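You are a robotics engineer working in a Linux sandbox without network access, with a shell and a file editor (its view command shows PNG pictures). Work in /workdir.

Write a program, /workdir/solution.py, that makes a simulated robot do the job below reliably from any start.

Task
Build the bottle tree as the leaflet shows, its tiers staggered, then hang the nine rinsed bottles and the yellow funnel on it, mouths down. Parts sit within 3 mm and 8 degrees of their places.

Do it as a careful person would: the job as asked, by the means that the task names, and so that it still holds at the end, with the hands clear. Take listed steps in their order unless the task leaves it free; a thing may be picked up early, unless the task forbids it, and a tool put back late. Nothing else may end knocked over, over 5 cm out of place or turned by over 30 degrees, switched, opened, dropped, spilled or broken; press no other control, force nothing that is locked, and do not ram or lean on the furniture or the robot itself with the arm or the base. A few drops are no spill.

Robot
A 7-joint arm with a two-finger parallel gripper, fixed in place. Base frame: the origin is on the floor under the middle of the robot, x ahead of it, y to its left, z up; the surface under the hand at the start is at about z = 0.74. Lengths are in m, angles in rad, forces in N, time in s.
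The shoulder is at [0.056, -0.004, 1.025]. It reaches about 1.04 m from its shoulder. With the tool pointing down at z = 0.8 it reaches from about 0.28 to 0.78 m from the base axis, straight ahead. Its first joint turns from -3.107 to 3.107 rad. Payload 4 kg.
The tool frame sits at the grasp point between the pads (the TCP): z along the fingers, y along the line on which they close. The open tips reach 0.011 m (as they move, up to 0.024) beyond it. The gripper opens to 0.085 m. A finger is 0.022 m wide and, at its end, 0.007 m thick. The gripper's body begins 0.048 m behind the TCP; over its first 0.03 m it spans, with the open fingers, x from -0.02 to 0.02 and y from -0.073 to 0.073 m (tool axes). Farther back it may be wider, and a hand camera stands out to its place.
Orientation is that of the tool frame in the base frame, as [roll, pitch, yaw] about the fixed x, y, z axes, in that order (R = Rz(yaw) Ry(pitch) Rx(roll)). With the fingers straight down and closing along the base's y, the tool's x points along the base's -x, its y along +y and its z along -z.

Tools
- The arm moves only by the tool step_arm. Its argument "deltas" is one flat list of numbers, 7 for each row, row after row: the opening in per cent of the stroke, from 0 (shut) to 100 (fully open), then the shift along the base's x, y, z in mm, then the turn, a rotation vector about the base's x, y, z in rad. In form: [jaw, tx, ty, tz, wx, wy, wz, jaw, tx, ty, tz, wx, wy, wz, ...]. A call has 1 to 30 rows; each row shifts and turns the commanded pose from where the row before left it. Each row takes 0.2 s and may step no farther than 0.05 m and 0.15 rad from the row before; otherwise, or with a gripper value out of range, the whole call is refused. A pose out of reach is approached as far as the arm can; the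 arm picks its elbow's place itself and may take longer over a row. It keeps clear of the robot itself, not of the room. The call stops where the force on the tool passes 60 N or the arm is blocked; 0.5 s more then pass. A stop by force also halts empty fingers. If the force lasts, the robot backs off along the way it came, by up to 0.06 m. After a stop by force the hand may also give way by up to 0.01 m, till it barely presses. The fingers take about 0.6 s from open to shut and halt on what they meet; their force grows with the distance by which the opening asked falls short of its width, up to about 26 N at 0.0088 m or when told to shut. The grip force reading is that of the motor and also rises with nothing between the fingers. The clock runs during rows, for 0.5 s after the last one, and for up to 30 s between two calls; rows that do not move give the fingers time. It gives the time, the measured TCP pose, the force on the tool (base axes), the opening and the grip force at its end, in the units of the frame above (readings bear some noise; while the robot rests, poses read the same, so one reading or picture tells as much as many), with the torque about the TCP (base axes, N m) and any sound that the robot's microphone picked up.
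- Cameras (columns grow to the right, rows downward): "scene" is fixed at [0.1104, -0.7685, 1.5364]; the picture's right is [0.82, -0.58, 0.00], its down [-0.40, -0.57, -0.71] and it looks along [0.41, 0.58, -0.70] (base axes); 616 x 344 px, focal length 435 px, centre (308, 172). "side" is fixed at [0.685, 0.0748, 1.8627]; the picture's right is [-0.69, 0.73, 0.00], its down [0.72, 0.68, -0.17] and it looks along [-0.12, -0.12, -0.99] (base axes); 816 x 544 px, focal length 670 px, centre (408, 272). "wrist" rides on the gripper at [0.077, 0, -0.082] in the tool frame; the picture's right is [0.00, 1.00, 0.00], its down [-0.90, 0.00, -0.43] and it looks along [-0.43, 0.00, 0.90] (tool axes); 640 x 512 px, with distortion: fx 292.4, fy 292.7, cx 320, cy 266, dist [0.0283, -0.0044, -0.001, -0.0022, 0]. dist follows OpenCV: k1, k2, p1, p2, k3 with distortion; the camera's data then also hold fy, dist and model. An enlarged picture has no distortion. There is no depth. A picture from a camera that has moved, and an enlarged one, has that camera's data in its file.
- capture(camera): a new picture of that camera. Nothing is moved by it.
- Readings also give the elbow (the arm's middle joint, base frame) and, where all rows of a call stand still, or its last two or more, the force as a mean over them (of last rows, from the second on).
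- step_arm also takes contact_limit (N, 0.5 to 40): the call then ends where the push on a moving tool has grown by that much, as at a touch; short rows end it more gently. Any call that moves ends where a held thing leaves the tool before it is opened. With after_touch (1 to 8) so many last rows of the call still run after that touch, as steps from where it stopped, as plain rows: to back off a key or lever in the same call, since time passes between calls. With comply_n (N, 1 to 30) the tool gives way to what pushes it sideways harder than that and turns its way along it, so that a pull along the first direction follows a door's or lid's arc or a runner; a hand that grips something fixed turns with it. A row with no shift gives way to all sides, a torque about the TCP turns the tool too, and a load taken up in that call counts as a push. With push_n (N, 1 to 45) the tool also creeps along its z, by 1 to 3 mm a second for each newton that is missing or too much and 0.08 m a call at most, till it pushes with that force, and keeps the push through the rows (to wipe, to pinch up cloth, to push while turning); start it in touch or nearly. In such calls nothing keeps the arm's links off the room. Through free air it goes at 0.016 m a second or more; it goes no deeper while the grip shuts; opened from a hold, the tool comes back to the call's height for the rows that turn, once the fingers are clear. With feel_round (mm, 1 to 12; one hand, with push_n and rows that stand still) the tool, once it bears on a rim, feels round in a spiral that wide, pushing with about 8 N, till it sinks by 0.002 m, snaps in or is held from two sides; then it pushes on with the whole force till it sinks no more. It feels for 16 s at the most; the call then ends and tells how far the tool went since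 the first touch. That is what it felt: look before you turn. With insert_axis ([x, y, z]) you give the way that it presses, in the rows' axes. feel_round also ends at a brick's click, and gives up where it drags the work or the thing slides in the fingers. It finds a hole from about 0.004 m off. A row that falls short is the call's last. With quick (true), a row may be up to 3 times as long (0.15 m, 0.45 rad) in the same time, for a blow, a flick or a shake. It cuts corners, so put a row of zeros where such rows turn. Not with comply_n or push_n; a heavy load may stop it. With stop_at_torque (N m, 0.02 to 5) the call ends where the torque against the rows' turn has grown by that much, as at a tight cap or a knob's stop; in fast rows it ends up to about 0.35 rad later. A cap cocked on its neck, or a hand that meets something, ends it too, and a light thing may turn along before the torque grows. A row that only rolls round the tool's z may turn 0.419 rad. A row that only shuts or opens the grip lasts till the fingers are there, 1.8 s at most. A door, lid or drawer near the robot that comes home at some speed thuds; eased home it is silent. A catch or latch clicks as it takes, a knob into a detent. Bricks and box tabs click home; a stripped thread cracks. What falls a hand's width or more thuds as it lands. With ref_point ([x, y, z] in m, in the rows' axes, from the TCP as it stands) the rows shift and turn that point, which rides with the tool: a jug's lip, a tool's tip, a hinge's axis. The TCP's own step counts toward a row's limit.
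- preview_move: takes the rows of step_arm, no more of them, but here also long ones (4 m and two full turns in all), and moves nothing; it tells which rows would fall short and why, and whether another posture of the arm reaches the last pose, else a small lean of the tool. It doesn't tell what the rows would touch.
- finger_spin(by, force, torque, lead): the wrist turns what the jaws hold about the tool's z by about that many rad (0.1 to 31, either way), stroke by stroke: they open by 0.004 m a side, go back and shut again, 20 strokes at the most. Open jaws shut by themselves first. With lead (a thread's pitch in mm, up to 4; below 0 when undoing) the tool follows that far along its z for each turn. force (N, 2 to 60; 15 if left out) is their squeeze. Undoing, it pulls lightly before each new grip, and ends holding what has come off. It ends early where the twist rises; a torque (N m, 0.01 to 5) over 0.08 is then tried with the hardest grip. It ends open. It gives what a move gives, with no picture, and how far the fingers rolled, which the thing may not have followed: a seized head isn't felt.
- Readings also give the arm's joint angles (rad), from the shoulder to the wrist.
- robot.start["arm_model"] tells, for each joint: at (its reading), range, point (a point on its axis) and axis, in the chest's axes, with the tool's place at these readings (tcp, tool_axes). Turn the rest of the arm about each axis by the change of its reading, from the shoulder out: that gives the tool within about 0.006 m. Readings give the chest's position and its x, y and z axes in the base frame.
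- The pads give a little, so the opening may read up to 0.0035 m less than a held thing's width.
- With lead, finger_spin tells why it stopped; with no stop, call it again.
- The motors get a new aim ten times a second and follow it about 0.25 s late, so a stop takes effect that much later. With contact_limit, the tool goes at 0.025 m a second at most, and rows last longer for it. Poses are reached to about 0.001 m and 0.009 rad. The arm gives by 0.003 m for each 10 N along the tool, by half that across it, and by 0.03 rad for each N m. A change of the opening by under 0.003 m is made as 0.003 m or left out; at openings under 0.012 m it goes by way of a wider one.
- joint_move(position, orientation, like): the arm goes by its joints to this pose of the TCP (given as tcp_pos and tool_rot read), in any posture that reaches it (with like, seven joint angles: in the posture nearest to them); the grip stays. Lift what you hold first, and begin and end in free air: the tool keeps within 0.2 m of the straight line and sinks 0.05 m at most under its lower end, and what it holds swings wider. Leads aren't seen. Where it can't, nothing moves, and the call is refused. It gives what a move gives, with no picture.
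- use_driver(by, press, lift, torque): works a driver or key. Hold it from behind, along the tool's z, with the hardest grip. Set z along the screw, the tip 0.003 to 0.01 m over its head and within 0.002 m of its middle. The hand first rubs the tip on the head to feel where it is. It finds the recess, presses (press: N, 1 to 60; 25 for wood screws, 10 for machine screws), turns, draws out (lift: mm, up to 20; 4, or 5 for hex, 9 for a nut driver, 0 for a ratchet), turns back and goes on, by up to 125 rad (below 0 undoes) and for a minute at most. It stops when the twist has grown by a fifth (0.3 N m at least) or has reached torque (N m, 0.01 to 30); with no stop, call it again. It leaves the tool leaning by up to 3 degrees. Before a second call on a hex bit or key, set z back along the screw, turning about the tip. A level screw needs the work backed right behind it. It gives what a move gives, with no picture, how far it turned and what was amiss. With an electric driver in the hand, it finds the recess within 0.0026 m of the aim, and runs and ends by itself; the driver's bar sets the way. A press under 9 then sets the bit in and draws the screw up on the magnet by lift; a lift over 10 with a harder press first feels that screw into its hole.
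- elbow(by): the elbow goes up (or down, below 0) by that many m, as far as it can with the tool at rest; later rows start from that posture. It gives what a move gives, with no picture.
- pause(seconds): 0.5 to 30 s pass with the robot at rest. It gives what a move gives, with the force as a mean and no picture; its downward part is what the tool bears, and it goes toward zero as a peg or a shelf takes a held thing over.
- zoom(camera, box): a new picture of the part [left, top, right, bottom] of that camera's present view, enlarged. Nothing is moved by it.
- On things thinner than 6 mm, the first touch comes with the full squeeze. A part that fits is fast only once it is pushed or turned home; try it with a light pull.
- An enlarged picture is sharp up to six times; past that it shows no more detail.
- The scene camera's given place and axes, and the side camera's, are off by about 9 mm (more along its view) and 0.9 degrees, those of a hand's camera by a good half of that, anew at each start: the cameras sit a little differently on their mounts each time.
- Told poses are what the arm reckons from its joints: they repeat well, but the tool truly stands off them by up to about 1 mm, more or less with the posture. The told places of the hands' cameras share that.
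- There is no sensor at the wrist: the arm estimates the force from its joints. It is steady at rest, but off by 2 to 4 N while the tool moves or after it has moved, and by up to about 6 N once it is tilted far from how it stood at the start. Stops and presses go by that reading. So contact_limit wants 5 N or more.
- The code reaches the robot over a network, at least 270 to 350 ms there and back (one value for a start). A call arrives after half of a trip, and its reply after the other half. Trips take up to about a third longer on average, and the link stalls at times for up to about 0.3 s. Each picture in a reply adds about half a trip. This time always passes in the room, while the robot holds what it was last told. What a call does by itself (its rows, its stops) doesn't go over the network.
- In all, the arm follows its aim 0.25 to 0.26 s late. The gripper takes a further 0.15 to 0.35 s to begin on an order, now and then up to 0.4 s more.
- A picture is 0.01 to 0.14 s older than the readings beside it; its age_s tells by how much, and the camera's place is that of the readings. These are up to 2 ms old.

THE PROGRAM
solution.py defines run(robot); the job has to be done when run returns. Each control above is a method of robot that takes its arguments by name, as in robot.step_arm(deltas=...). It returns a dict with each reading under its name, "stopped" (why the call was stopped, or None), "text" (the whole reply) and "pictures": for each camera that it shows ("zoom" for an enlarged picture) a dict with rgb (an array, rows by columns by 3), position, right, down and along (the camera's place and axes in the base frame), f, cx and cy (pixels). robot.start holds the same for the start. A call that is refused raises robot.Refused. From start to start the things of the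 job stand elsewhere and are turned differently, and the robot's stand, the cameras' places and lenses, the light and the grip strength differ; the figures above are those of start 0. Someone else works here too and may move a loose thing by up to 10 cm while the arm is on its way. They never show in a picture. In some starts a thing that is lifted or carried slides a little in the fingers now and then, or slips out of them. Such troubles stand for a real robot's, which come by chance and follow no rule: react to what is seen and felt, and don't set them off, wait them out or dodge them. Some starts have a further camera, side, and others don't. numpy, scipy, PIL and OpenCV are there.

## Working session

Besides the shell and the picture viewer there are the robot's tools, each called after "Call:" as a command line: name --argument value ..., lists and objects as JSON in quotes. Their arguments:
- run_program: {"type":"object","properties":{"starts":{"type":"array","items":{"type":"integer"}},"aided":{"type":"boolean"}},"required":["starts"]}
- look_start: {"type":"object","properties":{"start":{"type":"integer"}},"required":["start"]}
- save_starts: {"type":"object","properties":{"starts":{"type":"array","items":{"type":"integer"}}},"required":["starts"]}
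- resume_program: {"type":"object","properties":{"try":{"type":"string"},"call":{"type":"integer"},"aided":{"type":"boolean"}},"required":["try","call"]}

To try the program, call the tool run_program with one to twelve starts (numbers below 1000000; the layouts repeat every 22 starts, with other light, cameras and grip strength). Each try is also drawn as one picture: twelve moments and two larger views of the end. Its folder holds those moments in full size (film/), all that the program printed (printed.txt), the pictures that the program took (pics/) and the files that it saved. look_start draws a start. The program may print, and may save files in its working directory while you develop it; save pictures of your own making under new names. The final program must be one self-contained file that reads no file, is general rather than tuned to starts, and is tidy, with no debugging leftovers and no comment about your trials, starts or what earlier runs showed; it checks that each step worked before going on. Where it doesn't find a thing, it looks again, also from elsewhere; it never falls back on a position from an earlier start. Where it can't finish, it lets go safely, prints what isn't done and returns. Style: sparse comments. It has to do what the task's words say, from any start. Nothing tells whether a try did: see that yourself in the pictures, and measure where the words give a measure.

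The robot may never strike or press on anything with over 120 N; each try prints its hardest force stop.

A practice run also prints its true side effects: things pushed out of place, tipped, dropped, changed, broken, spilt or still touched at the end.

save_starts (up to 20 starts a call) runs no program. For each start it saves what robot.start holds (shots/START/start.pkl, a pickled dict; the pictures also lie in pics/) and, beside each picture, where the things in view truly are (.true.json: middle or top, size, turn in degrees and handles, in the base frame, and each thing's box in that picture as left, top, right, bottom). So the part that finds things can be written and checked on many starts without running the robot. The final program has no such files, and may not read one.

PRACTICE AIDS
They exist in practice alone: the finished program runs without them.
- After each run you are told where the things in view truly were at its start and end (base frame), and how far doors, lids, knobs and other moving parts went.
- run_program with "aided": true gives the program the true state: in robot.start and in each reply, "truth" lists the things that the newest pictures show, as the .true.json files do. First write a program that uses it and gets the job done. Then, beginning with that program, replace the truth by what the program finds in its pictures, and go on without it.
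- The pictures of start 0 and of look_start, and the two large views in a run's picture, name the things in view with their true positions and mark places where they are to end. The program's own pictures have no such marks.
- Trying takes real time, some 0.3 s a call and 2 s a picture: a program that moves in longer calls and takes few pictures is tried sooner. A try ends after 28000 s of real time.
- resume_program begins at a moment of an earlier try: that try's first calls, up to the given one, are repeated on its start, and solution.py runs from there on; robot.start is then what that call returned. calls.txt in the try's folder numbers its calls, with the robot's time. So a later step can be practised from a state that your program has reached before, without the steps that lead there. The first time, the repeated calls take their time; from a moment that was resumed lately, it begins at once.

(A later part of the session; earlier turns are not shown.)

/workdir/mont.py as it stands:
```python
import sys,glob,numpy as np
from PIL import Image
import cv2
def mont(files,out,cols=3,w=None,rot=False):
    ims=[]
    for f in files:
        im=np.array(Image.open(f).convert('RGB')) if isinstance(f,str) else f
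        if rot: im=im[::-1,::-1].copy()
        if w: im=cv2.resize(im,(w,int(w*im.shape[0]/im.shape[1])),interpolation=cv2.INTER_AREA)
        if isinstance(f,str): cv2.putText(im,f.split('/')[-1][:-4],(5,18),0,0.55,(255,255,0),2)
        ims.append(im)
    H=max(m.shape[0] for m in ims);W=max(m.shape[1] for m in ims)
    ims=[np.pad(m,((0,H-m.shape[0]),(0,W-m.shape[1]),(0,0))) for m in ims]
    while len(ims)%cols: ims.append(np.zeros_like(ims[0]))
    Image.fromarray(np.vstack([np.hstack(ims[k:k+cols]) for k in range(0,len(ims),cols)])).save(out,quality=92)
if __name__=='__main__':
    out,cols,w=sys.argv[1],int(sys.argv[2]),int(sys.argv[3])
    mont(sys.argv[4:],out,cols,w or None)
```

```bash
cd /workdir && cat src/20_vision.py
```

```text
# ---------------------------------------------------------------- seeing

class View:
    """A picture without distortion, with its camera's pose corrected by the mount's error."""

    def __init__(self, picture, mount=np.zeros(6), hand=None):
        self.rgb, self.f = picture["rgb"], picture["f"]
        self.middle = np.array([picture["cx"], picture["cy"]])
        self.told = frame(picture["position"], picture["along"], picture["right"])
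        self.hand = np.zeros((0, 4)) if hand is None else hand
        self.tone = cv2.GaussianBlur(20 * np.sqrt(self.rgb.astype(np.float32) + 10), (0, 0), 1.0)
        self.correct(mount)

    def correct(self, mount):
        T = self.told @ pose(mount[:3], mount[3:])
        self.eye, self.R = T[:3, 3], T[:3, :3]

    def pixel(self, X):
        Y = (X - self.eye) @ self.R
        return Y[..., :2] / np.maximum(Y[..., 2:], 1e-3) * self.f + self.middle

    def on_level(self, uv, z):
        d = np.concatenate([(uv - self.middle) / self.f, np.ones(np.shape(uv)[:-1] + (1,))], -1) @ self.R.T
        return self.eye + d * (z - self.eye[2]) / np.minimum(d[..., 2:], -1e-3)

    def scale(self, point):
        """Pixels to a metre at this point."""
        return self.f / max((point - self.eye) @ self.R[:, 2], 0.02)

    def frames(self, uv):
        return (uv > 3).all(-1) & (uv < np.array(self.rgb.shape[1::-1]) - 4).all(-1)

    def shows(self, X):
        ok, ray = self.frames(self.pixel(X)), X - self.eye
        far, ray = norm(ray), unit(ray)
        for sphere in self.hand:
            c = sphere[:3] - self.eye
            s = ray @ c
            ok &= ~((s > 0) & (s < far + 0.004) & (c @ c - s * s < sphere[3] ** 2))
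        return ok

    @cached_property
    def colours(self):
        r, g, b = np.moveaxis(cv2.GaussianBlur(self.rgb, (0, 0), 0.8).astype(np.float32) + 4, -1, 0)
        red = (r > 1.5 * g) & (r > 1.5 * b) & (g < 1.7 * b)
        yellow = ~red & (g > 1.6 * b) & (r > 1.9 * b)
        cloth = (b > 1.2 * r) & (g > 50)
        blue = (b > r * (0.82 * np.median(b[cloth] / r[cloth]) if cloth.mean() > 0.03 else 1.17)) & (g > 25)
        return {"red": red, "yellow": yellow, "blue": blue, "pale": ~(red | yellow | blue) & (g > 55)}

    @cached_property
    def steps(self):
        """Steps in colour as vectors of twice their direction's angle, of length 1 where they are strong."""
        gy, gx = np.gradient(self.tone, axis=(0, 1))
        xx, yy, xy = (gx * gx).sum(-1), (gy * gy).sum(-1), (gx * gy).sum(-1)
        return np.dstack([yy - xx, -2 * xy]) / (xx + yy + 10)[..., None]

    @cached_property
    def glints(self):
        """The same for thin bright lines, which outline a clear bottle."""
        grey = cv2.GaussianBlur(self.tone.mean(-1), (0, 0), 0.6)
        xx, yy, xy = (cv2.Sobel(grey, -1, *order, ksize=3) / 4 for order in ((2, 0), (0, 2), (1, 1)))
        d = np.dstack([xx - yy, 2 * xy])
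        strength = np.clip(norm(d) / 2 - (xx + yy) / 2, 0, norm(d))
        return (unit(d) * (strength / np.hypot(strength, 1.0))[..., None]).astype(np.float32)


def overhead(views, middle, reach, cell=0.0006):
    """Pictures taken from one point, joined into one that looks straight down."""
    eye, n = views[0].eye, int(reach / cell)
    picture = {"rgb": np.zeros((2 * n, 2 * n, 3), np.uint8), "position": eye, "along": -UP, "right": level(0),
               "f": (eye[2] - middle[2]) / cell, "cx": n + (eye[0] - middle[0]) / cell, "cy": n - (eye[1] - middle[1]) / cell}
    X = View(picture).on_level(np.mgrid[:2 * n, :2 * n].T, middle[2])
    for view in views:
        uv = view.pixel(X)
        inside = view.frames(uv)
        picture["rgb"][inside] = sample(view.rgb, uv[inside])
    return View(picture, hand=views[0].hand)


def sample(image, uv):
    flat = uv.reshape(-1, 2).astype(np.float32)
    rows = np.resize(flat, (len(flat) // 1024 + 1, 1024, 2))
    out = cv2.remap(image, rows, None, cv2.INTER_LINEAR, borderMode=cv2.BORDER_REPLICATE)
    return out.reshape((-1,) + image.shape[2:])[:len(flat)].reshape(uv.shape[:-1] + image.shape[2:])


def disc(radius):
    return cv2.getStructuringElement(cv2.MORPH_ELLIPSE, (2 * int(radius) + 1,) * 2)


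def opened(mask, radius):
    return cv2.morphologyEx(mask.astype(np.uint8), cv2.MORPH_OPEN, disc(radius)) > 0


def grown(mask, radius):
    return cv2.dilate(mask.astype(np.uint8), disc(radius)) > 0


def edges(model, eye, step=0.0015):
    """Points on the creases and outlines of a model, with their tangents."""
    points, tangents = [], []
    for T, z0, z1, r0, r1, form in model:
        lines = []
        if form == HEX:
            A, B = ring(z0, r0, HEX), ring(z1, r1, HEX)
            lines = [*zip(A, np.roll(A, 1, 0)), *zip(B, np.roll(B, 1, 0)), *zip(A, B)]
        elif z1 > z0:
            e = (eye - T[:3, 3]) @ T[:3, :3]
            k = (r0 + (r1 - r0) * (e[2] - z0) / (z1 - z0)) / (norm(e[:2]) + 1e-9)
            for u in [level(heading(e) + s * np.arccos(k)) for s in (1, -1) if abs(k) < 1]:
                lines.append((r0 * u + z0 * UP, r1 * u + z1 * UP))
        for z, r in {(z0, r0), (z1, r1)} if form == ROUND else ():
            C = ring(z, r, n=int(np.clip(6.28 * r / step, 8, 160)))
            points.append(apply(T, C))
            tangents.append(np.cross(UP, C) / r @ T[:3, :3].T)
        for a, b in lines:
            n = max(1, int(norm(b - a) / step))
            points.append(apply(T, a + (b - a) * np.arange(1, n + 1)[:, None] / (n + 1)))
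            tangents.append(np.tile(T[:3, :3] @ unit(b - a), (n, 1)))
    return np.vstack(points), np.vstack(tangents)


def hidden(model, X, eye):
    d, flats = unit(eye - X), ring(0, 1, n=6)[:3]
    s = np.r_[0.0007, 0.0014, np.arange(0.002, 0.02, 0.001), np.arange(0.02, 0.2, 0.0025)]
    out = np.zeros(len(X), bool)
    for T, z0, z1, r0, r1, form in model:
        if z1 > z0 and form != CLEAR:
            o, e = (X - T[:3, 3]) @ T[:3, :3], d @ T[:3, :3]
            near = norm(np.cross(UP * (z0 + z1) / 2 - o, e)) < np.hypot(1.16 * max(r0, r1), (z1 - z0) / 2)
            k = np.flatnonzero(near & ~out)
            Y = o[k, None] + s[:, None] * e[k, None]
            rho, z = np.abs(Y @ flats.T).max(-1) if form == HEX else norm(Y[..., :2]), Y[..., 2]
            inside = (z > z0 - 1e-5) & (z < z1 + 1e-5) & (rho < r0 + (r1 - r0) * (z - z0) / (z1 - z0) - 1.5e-4)
            out[k] = inside.any(1)
    return out


def visible_edges(view, model, blockers=(), step=0.0015):
    X, tangent = edges(model, view.eye, step)
    ok = view.shows(X)
    ok[ok] = ~hidden([*model, *blockers], X[ok], view.eye)
    return X[ok], tangent[ok]


def painted(view, clouds):
    """The pixels within the outlines of these sets of points."""
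    out = np.zeros(view.rgb.shape[:2], np.uint8)
    for X in clouds:
        if ((X - view.eye) @ view.R[:, 2]).min() > 0.005:
            uv = np.round(np.clip(view.pixel(X), -4000, 4000) * 8).astype(np.int32)
            cv2.fillConvexPoly(out, cv2.convexHull(uv), 1, shift=3)
    return out > 0


def silhouette(view, model):
    return painted(view, corners(model))


def behind_hand(view):
    return painted(view, [apply(frame(s[:3], s[:3] - view.eye, view.R[:, 0]), ring(0, 1.08 * s[3])) for s in view.hand])


def nearest_edges(image, uv, n, reach):
    """How far along each normal the best step in colour lies, and its strength."""
    s = np.arange(-reach - 1, reach + 2.0)
    line, t = uv[:, None] + s[:, None] * n[:, None], n[:, None, ::-1] * [1, -1]
    profile = sum(sample(image, line + k * t) for k in (-3, -1.5, 0, 1.5, 3)) / 5
    g = norm(np.gradient(profile.reshape(len(uv), len(s), -1), axis=1))
    peak = (g[:, 1:-1] >= g[:, :-2]) & (g[:, 1:-1] >= g[:, 2:])
    i, k = np.arange(len(uv)), (np.sqrt(g[:, 1:-1]) * peak * np.exp(-0.7 * (s[1:-1] / reach) ** 2)).argmax(1) + 1
    a, b, c = g[i, k - 1], g[i, k], g[i, k + 1]
    return s[k] + np.clip(0.5 * (a - c) / np.minimum(a - 2 * b + c, -1e-6), -1, 1), b * peak[i, k - 1]


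def refine(views, model, T, spread, reaches, axes=np.eye(3), height=0.0, blockers=(), mount=None, images=None):
    """Fits a model's pose to the edges in the views.

    spread tells how far it may shift along and turn about the axes, reaches how far (mm) edges are
    sought in each round. A given mount is fitted too, in place. Also gives the share of edges that fit.
    """
    spread = np.r_[spread, np.repeat([0.006, 0.01], 3) * (mount is not None)] + 1e-7
    moved, share = np.r_[np.zeros(6), np.zeros(6) if mount is None else mount], 0.0
    for reach in reaches:
        pivot, J, offsets, weights, widths = T[:3, 3] + height * T[:3, 2], [], [], [], []
        for view, image in zip(views, images or [v.tone for v in views]):
            X, tangent = visible_edges(view, placed(model, T), blockers)
            if len(X) < 12:
                continue
            uv = view.pixel(X)
            n = unit(view.pixel(X + 1e-4 * tangent) - uv)[:, ::-1] * [1, -1]
            pixels = max(2, int(round(reach * 1e-3 * view.scale(X.mean(0)))))
            offset, strength = nearest_edges(image, uv, n, pixels)
            Y = (X - view.eye) @ view.R
            g = view.f / Y[:, 2:] * np.column_stack([n, -(n * Y[:, :2]).sum(1) / Y[:, 2]])
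            G = g @ view.R.T
            J.append(np.hstack([G @ axes, np.cross(X - pivot, G) @ axes, -g, -np.cross(Y, g)]))
            offsets.append(offset)
            weights.append(np.clip((strength - 1) / 4, 0, 1))
            widths.append(np.full(len(X), max(0.7, pixels / 4)))
        if not J:
            return T, 0.0
        J, offsets, weights, widths = map(np.concatenate, (J, offsets, weights, widths))
        step = np.zeros(12)
        for _ in range(6):
            w = 0.1 * weights / (widths ** 2 + (J @ step - offsets) ** 2)
            step = np.linalg.solve(J.T @ (J * w[:, None]) + np.diag(spread ** -2), J.T @ (w * offsets) - moved / spread ** 2)
        moved += step
        T = shifted(about(pivot, axes @ step[3:6]) @ T, axes @ step[:3])
        if mount is not None:
            mount[:] = moved[6:]
            for view in views:
                view.correct(mount)
        share = ((weights > 0.25) & (np.abs(J @ step - offsets) < 1.5)).mean()
    return T, share


def seek(view, field, model, T, pivot, shifts, turns, blur, blockers=()):
    """Tries a model at all these shifts and turns; gives the pose whose edges line up best, and how well."""
    X, tangent = visible_edges(view, placed(model, T), blockers, 0.002)
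    if len(X) < 12:
        return T, 0.0
    field, best = cv2.GaussianBlur(field, (0, 0), max(0.5, blur * view.scale(pivot))), (T, -1.0)
    for w in turns:
        move = about(pivot, w)
        Y = apply(move, X)
        t = unit(view.pixel(Y + 1e-4 * tangent @ move[:3, :3].T) - view.pixel(Y))
        wanted = np.column_stack([t[:, 0] ** 2 - t[:, 1] ** 2, 2 * t[:, 0] * t[:, 1]])
        scores = (sample(field, view.pixel(Y + shifts[:, None])) * wanted).sum(-1).mean(-1)
        if scores.max() > best[1]:
            best = shifted(move @ T, shifts[scores.argmax()]), scores.max()
    return best


def lattice(reach, step, *directions):
    """All sums of steps along these directions, up to the reach."""
    n = round(reach / step)
    return np.array(list(product(range(-n, n + 1), repeat=len(directions)))) * step @ np.array(directions)


def filled(view, part, blockers=()):
    """The share of a part's outline that is filled with its colour."""
    body = silhouette(view, part.model) & ~behind_hand(view) & ~silhouette(view, blockers)
    return view.colours[COLOUR[part.kind]][body].mean() if body.any() else 0.0


def match(view, mask, part, reach):
    """Slides a part over the table till its silhouette best covers a mask; gives its pose and the score."""
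    body, scale = silhouette(view, part.model), view.scale(part.middle)
    if body.sum() < 20:
        return part.T, 0.0
    rim = grown(body, max(2, 0.005 * scale)) & ~body
    x, y, w, h = cv2.boundingRect(rim.astype(np.uint8))
    template = (body / body.sum() - 0.6 * rim / max(1, rim.sum()))[y:y + h, x:x + w]
    m = int(reach * scale)
    area = np.pad(mask, m)[y:y + h + 2 * m, x:x + w + 2 * m].astype(np.float32)
    _, score, _, at = cv2.minMaxLoc(cv2.matchTemplate(area, template.astype(np.float32), cv2.TM_CCORR))
    return shifted(part.T, view.on_level(view.pixel(part.middle) + at - m, part.middle[2]) - part.middle), score


def identify(view, mask, kinds, near):
    """The part, upright or not, that best explains a patch of colour, and how well it does."""
    best = None, 0.0
    for upright in (True, False):
        for kind in kinds:
            rests = resting_poses(kind)
            yaws = np.arange(0, SYMMETRY[kind], 8) if upright else np.arange(0, 360, 10)
            for rest in rests[:1] if upright else rests[1:]:
                tries = [match(view, mask, Part(kind, shifted(S @ rest, near)), 0.03) for S in spins(yaws)]
                for T, _ in sorted(tries, key=lambda t: -t[1])[:3]:
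                    T, share = refine([view], MODEL[kind], T, [0.01, 0.01, 0.001, 0, 0, 0.2], [5, 3, 2, 2], height=MIDDLE[kind])
                    score = share * match(view, mask, Part(kind, T), 0)[1]
                    if score > best[1]:
                        best = Part(kind, T), score
        if best[1] > 0.55:
            break
    return best


def coloured_parts(view, table, known, leaflet):
    """The spacers, tiers, spikes and funnels on the table that a view shows whole, besides those known."""
    cloth = cv2.findNonZero(opened(view.colours["blue"], 4).astype(np.uint8))
    if cloth is None:
        return []
    scale = view.scale(view.on_level(view.middle - [0, 100], table))
    top = cv2.fillConvexPoly(np.zeros(view.rgb.shape[:2], np.uint8), cv2.convexHull(cloth), 1) > 0
    hand = behind_hand(view)
    free = top & ~hand
    if leaflet is not None:
        free &= ~painted(view, [apply(leaflet, lattice(1, 1, *np.diag(LEAFLET / 2 + 0.01)))])
    found = []
    for colour, kinds in (("red", ["tier"]), ("yellow", ["funnel"]), ("pale", ["spacer", "spike"])):
        mask = view.colours[colour] & free
        mask &= ~grown(silhouette(view, shape(p for p in known if COLOUR.get(p.kind) == colour)), 0.004 * scale + 1)
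        if colour == "pale":
            mask &= ~grown(opened(mask, 0.035 * scale), 0.015 * scale)
        left = mask.copy()
        for _ in range(8):
            _, thick, _, at = cv2.minMaxLoc(cv2.distanceTransform(left.astype(np.uint8), cv2.DIST_L2, 5))
            near = view.on_level(np.array(at, float), table + 0.025) - 0.025 * UP
            if thick < 0.012 * scale:
                break
            left &= cv2.circle(np.ones(left.shape, np.uint8), at, int(1.6 * thick), 0, -1) > 0
            if thick < 0.045 * view.scale(near) and norm(near[:2]) < 1.2:
                part, score = identify(view, mask, kinds, near)
                if score > 0.3:
                    body = silhouette(view, part.model)
                    left &= ~grown(body, 0.004 * scale + 1)
                    if view.shows(part.beads[:, :3]).mean() > 0.85 and hand[body].mean() < 0.1:
                        found.append((part, score))
    return found


def settle_bottle(view, part, reach, turn):
    """Fits a lying bottle near its pose; gives how well its outline is seen."""
    model, T = MODEL["bottle"], part.T
    ahead = unit(T[:3, 2] * [1, 1, 0])
    across, ray = np.cross(UP, ahead), unit(part.middle - view.eye)
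    T, _ = seek(view, view.glints, model, T, part.middle, lattice(reach, 0.001, ahead, across), lattice(turn, 0.02, UP), 0.0007)
    shifts = (lattice(0.0012, 0.0004, ahead, across) + lattice(0.004, 0.002, ray)[:, None]).reshape(-1, 3)
    part.T, score = seek(view, view.glints, model, T, Part("bottle", T).middle, shifts, lattice(0.015, 0.0075, UP), 0.0003)
    return score


def lying_bottles(view, middle, reach):
    """Bottles about level with a point in a view from overhead, with how clearly each is seen."""
    n, found = int(reach * 1000), []
    field = cv2.GaussianBlur(view.glints, (0, 0), 0.0004 * view.scale(middle))
    grid = np.mgrid[-n:n, -n:n].T / 1000
    for a in np.arange(0, 180, 3) * DEG:
        X = middle + grid @ np.array([level(a), level(a + 90 * DEG)])
        f = sample(field, view.pixel(X))

        def lines(turn, box, play):
            along = f @ level(-2 * (a + turn * DEG))[:2].astype(np.float32)
            return cv2.dilate(cv2.blur(np.maximum(2 * along - norm(f), 0), box), np.ones(play[::-1], np.uint8))

        side, neck, base = lines(0, (70, 1), (1, 3)), lines(90, (15, 19), (3, 1)), lines(90, (3, 27), (11, 1))
        shoulder = {1: lines(40, (7, 7), (3, 3)), -1: lines(-40, (7, 7), (3, 3))}
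        for way in (1, -1):
            pieces = [(side, 12, 20), (side, 12, -20), (neck, -45, 0), (base, 54, 0),
                      (shoulder[way], -31, 16), (shoulder[-way], -31, -16)]
            score = np.prod([np.roll(image, (-y, -way * s), (0, 1)) for image, s, y in pieces], 0) ** (1 / 6)
            peaks = (score > 0.06) & (score == cv2.dilate(score, np.ones((21, 21), np.uint8)))
            found += [(value, x, way * level(a)) for value, x in zip(score[peaks], X[peaks])]
    tried, kept = [], []
    for value, x, axis in sorted(found, key=lambda f: -f[0]):
        if len(tried) < 20 and all(norm(x - p.middle) > 0.008 or axis @ p.T[:3, 2] < 0.9 for p, _ in tried):
            part = Part("bottle", frame(x - MIDDLE["bottle"] * axis, axis, UP))
            tried.append((part, np.sqrt(value * max(0, settle_bottle(view, part, 0.004, 0.04)))))
    for part, score in sorted(tried, key=lambda f: -f[1]):
        if all(cdist(part.beads[:, :3], other.beads[:, :3]).min() > 0.022 for other, _ in kept):
            kept.append((part, score))
    return kept


class Plan:
    """Colours of the table top as seen from above, put together from several views."""
    CELL = 0.0025

    def __init__(self, views, z):
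        x, y = np.meshgrid(np.arange(-0.3, 1.25, self.CELL), np.arange(-1.1, 1.1, self.CELL), indexing="ij")
        self.X = np.dstack([x, y, np.full(x.shape, z)])
        self.steep = np.zeros(x.shape)
        self.masks = {name: np.zeros(x.shape, bool) for name in ("red", "yellow", "blue", "pale")}
        for view in views:
            uv = view.pixel(self.X)
            free = np.pad(~behind_hand(view)[2:-2, 2:-2], 2).astype(np.float32)
            steep = unit(view.eye - self.X)[..., 2] * (sample(free, uv) > 0.99)
            better = steep > self.steep
            self.steep[better] = steep[better]
            for name, mask in view.colours.items():
                self.masks[name][better] = sample(mask.astype(np.float32), uv)[better] > 0.5

    def blobs(self, colour, thinnest, least, most):
        """Middles and sizes of the patches of a colour that lie on the table."""
        labels, _ = ndimage.label(opened(self.masks[colour], thinnest / 2 / self.CELL))
        out = []
        for k, box in enumerate(ndimage.find_objects(labels), 1):
            box = tuple(slice(max(0, s.start - 10), s.stop + 10) for s in box)
            body = labels[box] == k
            size = np.sqrt(body.sum()) * self.CELL
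            if least < size < most:
                around = grown(body, 8) & ~grown(body, 2) & ~self.masks["red"][box]
                if around.any() and self.masks["blue"][box][around].mean() > 0.4:
                    out.append((self.X[box][body].mean(0), size))
        return out

    def leaflet(self, dish):
        """The leaflet's pose from its foot: the nearest long pale edge behind the dish."""
        pale = opened(ndimage.binary_fill_holes(self.masks["pale"]), 4)
        P = self.X[pale & grown(self.masks["blue"], 2)] - dish
        best = None
        for a in heading(dish) + np.arange(-50, 50, 0.5) * DEG:
            depth, across = P @ level(a), P @ level(a + 90 * DEG)
            counts = np.histogram(depth[np.abs(across) < 0.35], np.arange(0.12, 0.37, 0.004))[0]
            counts = counts[1:] + counts[:-1]
            k = np.argmax(counts * np.linspace(1, 0.5, len(counts)))
            if best is None or counts[k] * (1 - 0.5 * k / len(counts)) > best[0]:
                at = 0.124 + 0.004 * k
                best = counts[k] * (1 - 0.5 * k / len(counts)), a, at, across[(np.abs(depth - at) < 0.005) & (np.abs(across) < 0.45)]
        _, a, depth, across = best
        if len(across) < 120:
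            return None
        starts = np.arange(-0.45, 0.05, 0.005)[:, None]
        inside = ((across > starts) & (across < starts + LEAFLET[1])).sum(1)
        middle = starts[inside >= inside.max() - 2].mean() + LEAFLET[1] / 2
        return leaflet_pose(np.r_[dish[:2], self.X[0, 0, 2]] + depth * level(a) + middle * level(a + 90 * DEG), level(a))
```

```bash
cd /workdir && cat src/30_arm.py src/40_plan.py
```

```text
# ---------------------------------------------------------------- moving

CAMERA = frame([0.077, 0, -0.082], [-0.4306, 0, 0.9026], [0, 1, 0])


def tool_pose(reading):
    return pose(reading["tcp_pos"], Rotation.from_euler("xyz", reading["tool_rot"]).as_rotvec())


def aimed(target, distance, ray, side, ahead=15 * DEG):
    """The tool pose whose camera sees the target along the ray, ahead of the fingers."""
    T = frame([0, 0, 0], ray, side) @ pose(w=[0, 25.5 * DEG - ahead, 0])
    return shifted(T, target - distance * unit(ray) - T[:3, :3] @ CAMERA[:3, 3])


class Arm:
    def __init__(self, robot):
        self.robot, self.joints = robot, Joints(robot.start)
        self.lens = robot.start["pictures"]["wrist"]
        self.mount, self.jaw = np.zeros(6), 100.0
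        self.load = np.zeros((0, 4))
        self.random = np.random.default_rng(0)
        self.note(robot.start)
        self.aim = self.T

    def note(self, reading):
        self.T, self.q = tool_pose(reading), np.array(reading["joint angles"])
        self.width, self.force = reading["width"], np.array(reading["ft_force"])
        self.stopped, self.text = reading["stopped"], reading["text"]

    def run(self, path, **options):
        """Sends the tool through these poses, one a row. False if the call was stopped."""
        for k in range(0, len(path), 30):
            poses = np.array([self.aim, *path[k:k + 30]])
            d, w = gap(poses[:-1], poses[1:])
            rows = np.column_stack([np.full(len(d), self.jaw), 1000 * d, w])
            self.note(self.robot.step_arm(deltas=rows.ravel().tolist(), **options))
            d, w = gap(self.T, poses[-1])
            short = norm(d) > 0.004 or norm(w) > 0.03
            self.aim = self.T if self.stopped or short else poses[-1]
            if self.stopped or short:
                return False
        return True

    def line(self, goal, step=0.02, **options):
        return self.run(between(self.aim, goal, step), **options)

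    def set_jaw(self, width):
        self.jaw = float(np.clip(width / 0.085 * 100, 0, 100))
        self.run([self.aim] * 2)

    def snap(self, target=None, radius=None):
        """A picture from the hand: all of its view, or the part round a target."""
        h, w = self.lens["rgb"].shape[:2]
        box = [0, 0, w, h]
        if target is not None:
            Y = apply(inv(self.T @ CAMERA @ pose(self.mount[:3], self.mount[3:])), target[None])[0]
            k = self.lens["f"] / max(Y[2], 0.03)
            half = np.array([w / h, 1]) * np.clip(radius * k * norm(Y) / max(Y[2], 0.03), h / 12, h / 2)
            at = np.clip(Y[:2] * k + [self.lens["cx"], self.lens["cy"]], half, [w, h] - half)
            box = [int(v) for v in (*(at - half), *(at + half))]
        picture = self.robot.zoom(camera="wrist", box=box)["pictures"]["zoom"]
        hand = hand_beads(self.width)
        return View(picture, self.mount, carried(self.T, hand[hand[:, 2] > -0.09]))

    def clearance(self, room, T, q, width=None, load=None):
        hand = hand_beads(max(self.width, self.jaw * 0.00085) if width is None else width)
        hand = np.vstack([hand, self.load if load is None else load])
        return np.minimum(room.clearance(carried(T, hand)), room.clearance(self.joints.beads(q)) - 0.015)

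    def follow(self, path):
        """The postures in which the arm would pass these poses, or None."""
        q, out = self.q, []
        for T in path:
            q, error = self.joints.track(q, T)
            if error > 0.002 or self.joints.slack(q) < min(0.03, self.joints.slack(self.q) - 0.02):
                return None
            out.append(q)
        return np.array(out)

    def route(self, corners):
        """Postures along straight joint moves, a row apart, slower at both ends."""
        Q = np.vstack([np.linspace(a, b, 24, endpoint=False) for a, b in zip(corners, corners[1:])] + [corners[-1]])
        T = self.joints.forward(Q)[0]
        d, w = gap(T[:-1], T[1:])
        rows = np.max([norm(d) / 0.04, norm(w) / 0.12, np.abs(np.diff(Q, axis=0)).max(1) / 0.14], 0)
        rows = np.r_[0, np.cumsum(rows + 1e-6)]
        pace = np.ones(int(rows[-1]) + 3)
        pace[[1, -2]], pace[[0, -1]] = 0.75, 0.35
        at = np.cumsum(pace) / pace.sum() * rows[-1]
        return np.column_stack([np.interp(at, rows, column) for column in Q.T])

    def travel(self, goal, room, swivel=0.0, margin=0.035):
        """Goes to a pose through free air."""
        for _ in range(3):
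            end, slack = self.joints.solve(goal[None], swivel)
            if slack[0] < 0:
                raise Trouble("a pose is out of reach")
            Q = self.find_route(end[0], room, margin)
            path = self.joints.forward(Q)[0]
            path[-1] = goal
            path = np.vstack([between(a, b, 0.048, 0.145) for a, b in zip([self.aim, *path], path)])
            postures = self.follow(path)
            if postures is not None and np.abs(postures[-1] - end[0]).max() < 0.8 \
                    and room.clearance(self.joints.beads(postures)).min() > 0.015:
                if self.run(path):
                    return
            else:
                self.by_joints(Q)
                if self.line(goal):
                    return
            if self.stopped:
                raise Trouble(self.stopped)
        raise Trouble("the arm did not get there")

    def by_joints(self, Q):
        for q in Q[::-1][::8][::-1]:
            T = self.joints.forward(q)[0]
            try:
                self.note(self.robot.joint_move(position=T[:3, 3].tolist(), like=q.tolist(),
                                                orientation=Rotation.from_matrix(T[:3, :3]).as_euler("xyz").tolist()))
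            except self.robot.Refused:
                continue
            self.aim = self.T if self.stopped else T
            if self.stopped:
                raise Trouble(self.stopped)

    def find_route(self, end, room, margin):
        ends = np.array([self.q, end])
        T_ends = self.joints.forward(ends)[0]
        tight = self.clearance(room, T_ends, ends) - 0.004
        best = None
        for k in range(90):
            corners = [self.q, end]
            if k:
                lift = 0.04 * min(k, 6) * (np.ones(2) if k <= 6 else self.random.uniform(0, 1.2, 2))
                sway = (k > 6) * self.random.normal(0, 0.05, (2, 3)) * [1, 1, 0]
                back = (k > 6) * self.random.uniform(0, 0.1, (2, 1)) * T_ends[:, :3, 2]
                inward = unit(T_ends[:, :3, 3] * [1, 1, 0]) * lift[:, None] * (0.25 if k <= 6 else self.random.uniform(0, 0.8))
                via = self.joints.track(ends, shifted(T_ends, lift[:, None] * UP + sway - back - inward), 6)[0]
                via = np.clip(via, self.joints.low + 0.1, self.joints.high - 0.1)
                via[:, 3] = np.maximum(via[:, 3], 0.3)
                corners = [self.q, *via[[[0, 1], [0], [1]][0 if k <= 6 else k % 3]], end]
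            Q = self.route(corners)
            T = self.joints.forward(Q)[0]
            away = norm(T[:, None, :3, 3] - T_ends[:, :3, 3])
            need = np.minimum(margin, (tight + 0.15 * away).min(1))
            lack = max(0, (need - self.clearance(room, T, Q)).max())
            cost = len(Q) + 3000 * lack + 20 * (lack > 0)
            if best is None or cost < best[0]:
                best = cost, lack, Q
            if best[1] == 0 and (k <= 6 or k > 25):
                break
        if best[1] > 0.6 * margin:
            raise Trouble("there is no clear way")
        return best[2]


# ---------------------------------------------------------------- planning

def grips(kind):
    """Ways to hold a part: the tool's poses in its frame, and how little each is liked."""
    width, out, costs = GRIP_WIDTH[kind], [], []
    if kind == "bottle":
        for roll, tilt, along in product((0, -10, 10, -20, 20), (55, 65, 80, 95), (0.064, 0.074, 0.086)):
            T = pose(UP * along, UP * roll * DEG) @ pose(w=[0, (180 + tilt) * DEG, 0]) @ pose(w=UP * np.pi)
            out.append(backed(T, tip_reach(width) - 0.009 + 0.00015 * abs(roll)))
            costs.append(abs(tilt - 55) / 100 + abs(along - 0.074) * 4 + abs(roll) / 50)
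        return np.array(out), np.array(costs)
    for yaw in np.arange(0, 360, 30 if kind == "funnel" else 60):
        for tilt in (0, -15, 15, -30, 30, -45, 45, -60, 60):
            side = 0.011 if tilt >= 0 else -0.011
            corner = pose([side * (1 - abs(tilt) / 45), 0, GRIP_HEIGHT[kind]], [0, (180 + tilt) * DEG, 0])
            out.append(pose(w=UP * (yaw + 90) * DEG) @ corner @ pose([side, 0, -tip_reach(width)]))
            costs.append(abs(tilt) / 120)
    return np.array(out), np.array(costs)
```

```bash
cd /workdir && cat src/50_job.py dev/e6.py lib.py
```

```text
# ---------------------------------------------------------------- the job

ORDER = ("spacer", "tier", "tier", "tier", "spacer", "spike")
NO_LOAD = np.zeros((0, 4))
STAND_OFF = 0.066


class Job:
    def __init__(self, robot):
        self.robot, self.arm = robot, Arm(robot)
        self.table, self.leaflet = 0.74, None
        self.loose, self.tree, self.hung = [], [], {}
        self.held = None

    def room(self, *without):
        parts = [*self.loose, *self.tree, *self.hung.values()]
        return Room(self.table, [p.beads for p in parts if p not in without], self.leaflet)

    def strain(self, room, poses, width, load=NO_LOAD):
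        """How awkward each pose is (10 or more if it will not do), and its posture."""
        flat = poses.reshape(-1, 4, 4)
        q, slack = self.arm.joints.solve(flat)
        clear = self.arm.clearance(room, flat, q, width, load)
        cost = sum(np.maximum(1 - x, 0) ** 2 + 10 * (x < 0) for x in (clear / 0.02, slack / 0.3))
        return cost.reshape(poses.shape[:-2]), q.reshape(poses.shape[:-2] + (7,))

    def look(self, target, distance, radius=None, lean=0.2, sides=None, ahead=15 * DEG):
        """A picture of the target from above, from the handiest of several poses."""
        room, out = self.room(), level(heading(target - self.arm.joints.shoulder))
        sides = np.arange(-150, 151, 30) * DEG if sides is None else np.array(sides)
        leans = lean + np.array([0, 0.2, 0.45, 0.8])
        poses = np.array([[aimed(target, distance, l * out - UP, level(heading(out) + s), ahead) for s in sides] for l in leans])
        cost, q = self.strain(room, poses, self.arm.width, self.arm.load)
        cost += (leans - lean)[:, None] + 0.1 * np.abs(q - self.arm.q).max(-1)
        self.arm.travel(poses.reshape(-1, 4, 4)[cost.argmin()], room)
        return self.arm.snap(target if radius else None, radius)

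    # ---- the first look round

    def survey(self):
        scene = View(self.robot.start["pictures"]["scene"])
        reds = Plan([scene], self.table + 0.02).blobs("red", 0.05, 0.08, 0.3)
        middle = heading(max(reds, key=lambda b: b[1])[0] if reds else self.arm.T[:3, 3])
        offsets = np.array([0.5, 0, -0.5]) * (1 if wrap(heading(self.arm.T[:3, 3]) - middle) > 0 else -1)
        views = []
        for a in middle + offsets:
            T = aimed(0.72 * level(a) + self.table * UP, 0.62, 0.45 * level(a) - UP, level(a), 20 * DEG)
            self.arm.travel(T, Room(self.table + 0.2))
            views.append(self.arm.snap())
        reds = Plan(views, self.table + 0.02).blobs("red", 0.05, 0.12, 0.3)
        if not reds:
            raise Trouble("the dish is not to be seen")
        dish = max(reds, key=lambda b: b[1])[0]
        self.leaflet = Plan(views + [scene], self.table + 0.003).leaflet(dish)
        self.calibrate(dish, views)
        return views

    def calibrate(self, near, wide):
        """Finds the dish and the hand camera's error together, from all sides."""
        views, mount = [], self.arm.mount
        for side, distance, lean in ((0, 0.38, 0.3), (1.4, 0.27, 0.2), (-1.4, 0.3, 0.2)):
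            views.append(self.look(near, distance, 0.135, lean, [side]))
        rim = [(np.eye(4), DISH_HEIGHT, DISH_HEIGHT, DISH_RADIUS, DISH_RADIUS, 0)]
        reds = [cv2.GaussianBlur(100 * v.colours()["red"].astype(np.float32), (0, 0), 1.5) for v in views]
        T, _ = refine(views, rim, pose([*near[:2], self.table]), [0.02, 0.02, 0.001, 0, 0, 0], [20, 15, 10, 5, 2],
                      mount=mount, images=reds)
        for side in (-1.7, 0, 1.7):
            views.append(self.look(T[:3, 3] + 0.02 * UP, 0.16, 0.045, 0.2, [side], 18 * DEG))
        fits = [refine(views[3:], MODEL["dish"], T @ pose(w=UP * yaw * DEG), [0.003, 0.003, 0.001, 0, 0, 0.15], [3, 2, 1, 1])
                for yaw in range(0, 60, 12)]
        T = max(fits, key=lambda f: f[1])[0]
        T, share = refine(views + wide, rim + MODEL["dish"], T, [0.005, 0.005, 0.001, 0, 0, 0.1], [3, 2, 1.5, 1, 1], mount=mount)
        if share < 0.3:
            raise Trouble("the dish does not look as it should")
        self.table, self.tree = T[2, 3], [Part("dish", T)]

    # ---- taking a thing

    def fetch(self, kind, later):
        """Takes a part of this kind, by a grip that also suits its place; later rates the grips for that."""
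        arm, (holds, costs) = self.arm, grips(kind)
        opening = GRIP_WIDTH[kind] + 0.02
        costs = costs + later(holds)
        for _ in range(8):
            plans = []
            for part in [p for p in self.loose if p.kind == kind]:
                room, poses = self.room(part), part.T @ holds
                cost, q = self.strain(room, np.array([poses, backed(poses, 0.07)]), opening)
                cost = costs + cost.sum(0) + 0.05 * np.abs(q[1] - arm.q).max(-1)
                plans.append((cost.min(), part, holds[cost.argmin()]))
            cost, part, hold = min(plans, key=lambda p: p[0])
            self.say(kind, "plan", round(cost, 2))
            arm.jaw = opening / 0.00085
            arm.travel(backed(part.T @ hold, 0.07), self.room())
            if not self.find_again(part):
                continue
            goal = part.T @ hold
            arm.line(backed(goal, 0.03))
            if not arm.line(goal, 0.01, contact_limit=8):
                arm.line(backed(goal, 0.07))
                continue
            arm.set_jaw(0)
            if arm.width < GRIP_WIDTH[kind] - 0.005:
                arm.set_jaw(opening)
                arm.line(backed(goal, 0.07))
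                continue
            self.held = Part(kind, inv(arm.T) @ part.T)
            self.loose.remove(part)
            arm.load = self.held.beads
            self.say("grip", arm.width)
            arm.line(shifted(arm.aim, 0.05 * unit(2 * UP - arm.aim[:3, 2])))
            return
        raise Trouble(f"a {kind} could not be taken")

    def release(self):
        self.arm.set_jaw(GRIP_WIDTH[self.held.kind] + 0.018)
        self.held, self.arm.load = None, NO_LOAD

    # ---- building

    def seat_poses(self, kind, parity):
        below = self.tree[-1]
        yaws = {"tier": np.arange(60 * parity, 360, 120), "funnel": np.arange(0, 360, 30)}.get(kind, np.arange(0, 360, 60))
        return np.array([below.T @ pose(UP * SEAT[below.kind], UP * yaw * DEG) for yaw in yaws])

    def hover(self, kind, goal):
        return shifted(goal, UP * (0.085 if kind == "funnel" else 0.04) - 0.045 * unit(goal[..., :3, 0] * [1, 1, 0]))

    def seat_strain(self, kind, goals):
        poses = np.array([goals, self.hover(kind, goals), backed(goals, 0.07)])
        cost, q = self.strain(self.room(self.tree[-1]) if kind != "tier" else self.room(), poses, GRIP_WIDTH[kind] + 0.018)
        return cost.sum(0), q[1]

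    def stack(self, kind, parity=1):
        arm = self.arm
        self.fetch(kind, lambda holds: self.seat_strain(kind, self.seat_poses(kind, parity)[:, None] @ holds)[0].min(0))
        goals = self.seat_poses(kind, parity) @ inv(self.held.T)
        cost, q = self.seat_strain(kind, goals)
        k = (cost + 0.05 * np.abs(q - arm.q).max(-1)).argmin()
        arm.travel(self.hover(kind, goals[k]), self.room())
        self.sight_seat()
        place = self.seat_poses(kind, parity)[k]
        goal = place @ inv(self.held.T)
        arm.run([*between(arm.aim, shifted(goal, (arm.aim[2, 3] - goal[2, 3]) * UP), 0.02),
                 *[shifted(goal, (0.07 if kind == "funnel" else 0.022) * UP)] * 2])
        arm.line(shifted(goal, -0.002 * UP), 0.005, contact_limit=8)
        self.say("seat", np.round(gap(goal, arm.T)[0] * 1000, 1), arm.force, arm.stopped)
        self.release()
        self.tree.append(Part(kind, place))
        arm.line(backed(arm.aim, 0.07))
        self.check_top()

    # ---- hanging

    def peg_poses(self, tier, k):
        return np.array([tier.T @ PEGS[k] @ pose(UP * COLLAR, UP * roll * DEG) for roll in range(0, 360, 15)])

    def hang_strain(self, room, tier, k, goals):
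        axis = (tier.T @ PEGS[k])[:3, 2]
        poses = np.array([goals, shifted(goals, STAND_OFF * axis), backed(goals, 0.05)])
        cost, q = self.strain(room, poses, GRIP_WIDTH["bottle"] + 0.016)
        return cost.sum(0), q[1]

    def hang(self, n, k):
        arm, tier = self.arm, self.tree[n]
        self.fetch("bottle", lambda holds: self.hang_strain(self.room(), tier, k, self.peg_poses(tier, k)[:, None] @ holds)[0].min(0))
        goals = self.peg_poses(tier, k) @ inv(self.held.T)
        cost, q = self.hang_strain(self.room(), tier, k, goals)
        i = (cost + 0.1 * np.abs(q - arm.q).max(-1)).argmin()
        self.say("hang", n, k, "roll", i * 15, "cost", round(cost[i], 2), "tilt", round(np.arccos(-self.held.T[2, 2]) / DEG))
        axis = (tier.T @ PEGS[k])[:3, 2]
        arm.travel(shifted(goals[i], STAND_OFF * axis), self.room())
        self.sight_peg(tier, k)
        place = self.peg_poses(tier, k)[i]
        goal = place @ inv(self.held.T)
        arm.line(shifted(goal, (STAND_OFF - 0.008) * axis))
        short, sag = self.variant()
        arm.line(shifted(goal, short * axis), 0.005, contact_limit=8)
        if sag:
            at = place[:3, 3] + (short + 0.005) * axis
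            arm.line(pose(at, sag * (tier.T @ PEGS[k])[:3, 1]) @ shifted(arm.aim, -at))
        self.say("on", np.round(gap(goal, arm.T)[0] * 1000, 1), arm.force, arm.stopped)
        self.release()
        self.hung[n, k] = Part("bottle", place)
        arm.line(backed(arm.aim, 0.05))
        self.check_bottle(n, k)

import pickle
np.set_printoptions(precision=4,suppress=True,linewidth=170)
NAMES={'drip dish':'dish','white spacer':'spacer','peg tier':'tier','top spike':'spike','rinsed bottle':'bottle'}
def true_parts(truth):
    out=[]
    for t in truth:
        k=NAMES.get(t['name']); c=np.array(t['centre']); y=t['yaw']*DEG
        if k=='bottle':
            d=level(y+np.pi/2); out.append(Part(k,frame(c+d*0.054+[0,0,0.0005],-d,UP)))
        elif k:
            if k=='tier': c=c-0.0165*level(y)
            out.append(Part(k,pose([c[0],c[1],t['foot_top_z'][0]],UP*y)))
    return out
class Tap:
    def __init__(s,robot): s.r=robot; s.truth=None
    def __getattr__(s,n):
        a=getattr(s.r,n)
        if n in('start','Refused'): return a
        def f(**k):
            r=a(**k)
            if r.get('truth') is not None: s.truth=r['truth']
            if 'sound' in r['text'] or r.get('stopped'): print('!!',r.get('stopped'),[l for l in r['text'].split('\n') if l.split(':')[0] in('time_s','tcp_pos','width') or 'sound' in l])
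            return r
        return f
LOG=[]; NOTES=open('notes.txt','w')
class Aided(Job):
    def __init__(s,robot):
        Job.__init__(s,Tap(robot)); snap=s.arm.snap; s.tag='survey'
        def tapped(*a,**k):
            v=snap(*a,**k)
            LOG.append(dict(tag=s.tag,view={a:b for a,b in v.__dict__.items() if a!='tone'},truth=s.robot.truth,T=s.arm.T,width=s.arm.width,mount=s.arm.mount.copy(),
              held=s.held and (s.held.kind,s.held.T),tree=[(p.kind,p.T) for p in s.tree],loose=[(p.kind,p.T) for p in s.loose],hung={k:p.T for k,p in s.hung.items()}))
            return v
        s.arm.snap=tapped
    def say(s,*a): print(*a,file=NOTES,flush=True)
    def variant(s):
        v=[(0.001,0),(0.010,0),(0.001,0.07),(0.004,0),(-0.0015,0),(0.004,0.07)][(len(s.hung)+int(s.tree[0].T[0,3]*1000))%6]; s.say('variant',v); return v
    def slid(s):
        P=Part(s.held.kind,s.arm.T@s.held.T)
        if s.arm.width<GRIP_WIDTH[P.kind]-0.005:
            print('LOST',P.kind,s.arm.text.split('\n')[0]); s.held=None; s.arm.load=NO_LOAD; s.arm.set_jaw(0.085); s.tag='lost'
            for d in (0.3,0,-0.4): s.look(0.55*level(heading(s.tree[0].middle)+d)+0.74*UP,0.5)
            raise Trouble('lost')
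        t=[t for t in s.robot.truth if NAMES.get(t['name'])==P.kind]
        if t:
            c=P.T[:3,3]+P.T[:3,2]*{'bottle':.054,'spacer':.02,'spike':.038,'tier':.036}[P.kind]
            t=min(t,key=lambda t:norm(t['centre']-c)); d=t['centre']-c-(P.kind=='tier')*0.0165*level(t['yaw']*DEG)
            tilt=t['tilt']-np.arccos(P.T[2,2]*(-1 if P.kind=='bottle' else 1))/DEG
            (print if norm(d)>0.003 or abs(tilt)>2.5 else s.say)('slid',P.kind,np.round(d@s.arm.T[:3,:3]*1000,1),round(tilt,1),s.arm.width)
    def find_again(s,part):
        s.tag='pick '+part.kind; v=s.arm.snap(part.middle,0.075 if part.kind in('tier','bottle') else 0.05)
        if part.kind=='funnel':
            part.T,sh=refine([v],MODEL['funnel'],part.T,[.01,.01,0,0,0,0],[10,6,3,2,1]); return True
        t=[p for p in true_parts(s.robot.truth) if p.kind==part.kind]
        t=min(t,key=lambda p:norm(p.middle-part.middle)) if t else None
        if t is None or norm(t.middle-part.middle)>0.01:
            print('MOVED',part.kind,part.middle); s.tag='moved'; s.look(part.middle,0.4)
            t=[p for p in true_parts(s.robot.truth) if p.kind==part.kind and p.T[2,3]<0.78 and norm(p.middle-part.middle)<0.13 and all(norm(p.middle-o.middle)>0.01 for o in s.loose if o is not part)]
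            print('to',t[0].middle); part.T=t[0].T; return False
        if part.kind!='bottle':
            part.T,sh=refine([v],MODEL[part.kind],part.T,[.005,.005,0,0,0,0.1],[3,2,1,1]); s.say('fit',np.round(gap(t.T,part.T)[0]*1000,1),round(sh,2))
        return True
    def sight_seat(s):
        s.tag='seat'; arm=s.arm; top=s.tree[-1]; P=arm.T@s.held.T
        v=arm.snap((P[:3,3]+top.middle)/2+0.01*UP,0.075); s.slid()
        P2,sh=refine([v],MODEL[s.held.kind],P,[.003,.0007,.003,.01,.08,.01],[3,2,1,1],axes=arm.T[:3,:3])
        T2,sh2=refine([v],MODEL[top.kind],top.T,[.003,.003,.0003,0,0,.03],[3,2,1,1],blockers=placed(MODEL[s.held.kind],P2))
        s.say('held',np.round(np.array(gap(P,P2))@arm.T[:3,:3]*1000,1).ravel(),round(sh,2),'top',np.round(np.array(gap(top.T,T2))*1000,1).ravel(),round(sh2,2))
        s.held.T=inv(arm.T)@P2; top.T=T2
    def check_top(s):
        s.tag='top'; top=s.tree[-1]; v=s.arm.snap(top.middle,0.08)
        T2,sh=refine([v],MODEL[top.kind],top.T,[.003,.003,.003,0,0,.05],[3,2,1,1]); s.say('after',np.round(np.array(gap(top.T,T2))*1000,1).ravel(),round(sh,2))
        T2[2,3]=top.T[2,3]; top.T=T2
    def sight_peg(s,tier,k):
        s.tag='peg'; P=s.arm.T@s.held.T; s.arm.snap(); s.slid(); s.arm.snap(P[:3,3]+0.03*P[:3,2],0.075)
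    def check_bottle(s,n,k):
        s.tag='hung'; s.arm.snap()
        b=s.hung[n,k]; t=min([t for t in s.robot.truth if t['name']=='rinsed bottle'],key=lambda t:norm(t['centre']-b.middle))
        s.say('   true',np.round((t['centre']-b.middle)@(s.tree[n].T@PEGS[k])[:3,:3]*1000,1),t['tilt'])
def run(robot):
    j=Aided(robot)
    try:
        views=j.survey()
        tr=true_parts(robot.start['truth']); d=[p for p in tr if p.kind=='dish'][0]
        j.say('dish',np.round(gap(d.T,j.tree[0].T)[0]*1000,1),wrap(heading(j.tree[0].T[:3,0])-heading(d.T[:3,0]),np.pi/3)/DEG,'mount',j.arm.mount*1000,'leaflet',j.leaflet is not None and j.leaflet[:3,3])
        d2=[p for p in true_parts(j.robot.truth) if p.kind=='dish'][0]
        if norm(d2.middle-d.middle)>0.005: print('DISH MOVED',d2.middle-d.middle); j.arm.mount[:]=0; j.calibrate(d2.middle,[])
        j.loose=[]
        for t in [robot.start['truth']]+[e['truth'] for e in LOG[:3]]:
            j.loose+=[p for p in true_parts(t) if p.kind!='dish' and all(norm(p.middle-o.middle)>0.01 for o in j.loose)]
        f=Plan(views+[View(robot.start['pictures']['scene'])],0.76).blobs('yellow',0.02,0.04,0.1)[0][0]; j.loose.append(Part('funnel',pose([*f[:2],j.table])))
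        for kind in ORDER:
            if kind=='tier' and len(j.tree)==2:
                away=heading(j.tree[0].T[:3,3]-j.arm.joints.shoulder)
                j.stack(kind,int(abs(wrap(heading(j.tree[-1].T[:3,0])-away,120*DEG))<30*DEG))
            else: j.stack(kind)
        j.tag='mat'; B=[p.middle for p in j.loose if p.kind=='bottle']; j.look(np.mean(B,0),0.36,0.22,0.05)
        for n in (2,3,4):
            for k in sorted(range(3),key=lambda k:-(j.tree[n].T@PEGS[k])[:3,2]@unit(j.tree[0].T[:3,3]*[1,1,0])): j.hang(n,k)
        j.stack('funnel')
        j.tag='end'; j.look(j.tree[3].middle,0.38,0.15)
        print(j.arm.text.split('\n')[0])
    except Exception as e: print('TROUBLE',repr(e))
    finally: pickle.dump(LOG,open('log.pkl','wb'))
import glob,pickle,sys,time
for f in sorted(glob.glob('/workdir/src/*.py')): exec(compile(open(f).read(),f,'exec'))
from mont import mont
from PIL import Image
np.set_printoptions(precision=4,suppress=True,linewidth=170)
def revive(d):
    v=View.__new__(View); v.__dict__.update(d); v.tone=cv2.GaussianBlur(20*np.sqrt(v.rgb.astype(np.float32)+10),(0,0),1.0); return v
def draw(v,model,im=None,col=(0,255,0),see=True,step=0.002):
    X,_=edges(model,v.eye,step); X=X[v.shows(X)]
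    if see: X=X[~hidden(model,X,v.eye)]
    im=v.rgb.copy() if im is None else im
    for u in v.pixel(X): cv2.circle(im,tuple(np.round(u*8).astype(int)),5,col,-1,cv2.LINE_AA,3)
    return im
exec(open('/workdir/dev/e6.py').read().split('class Tap')[0])
RUNS=[r.split('/')[-2] for r in sorted(glob.glob('/workdir/runs/*/log.pkl'))]
def load(run):
    L=pickle.load(open(glob.glob(f'/workdir/runs/{run}/log.pkl')[0],'rb'))
    for e in L:
        e['v']=revive(e['view'])
        if e['tag']=='survey': e['v'].correct(L[-1]['mount'])
    return L
```

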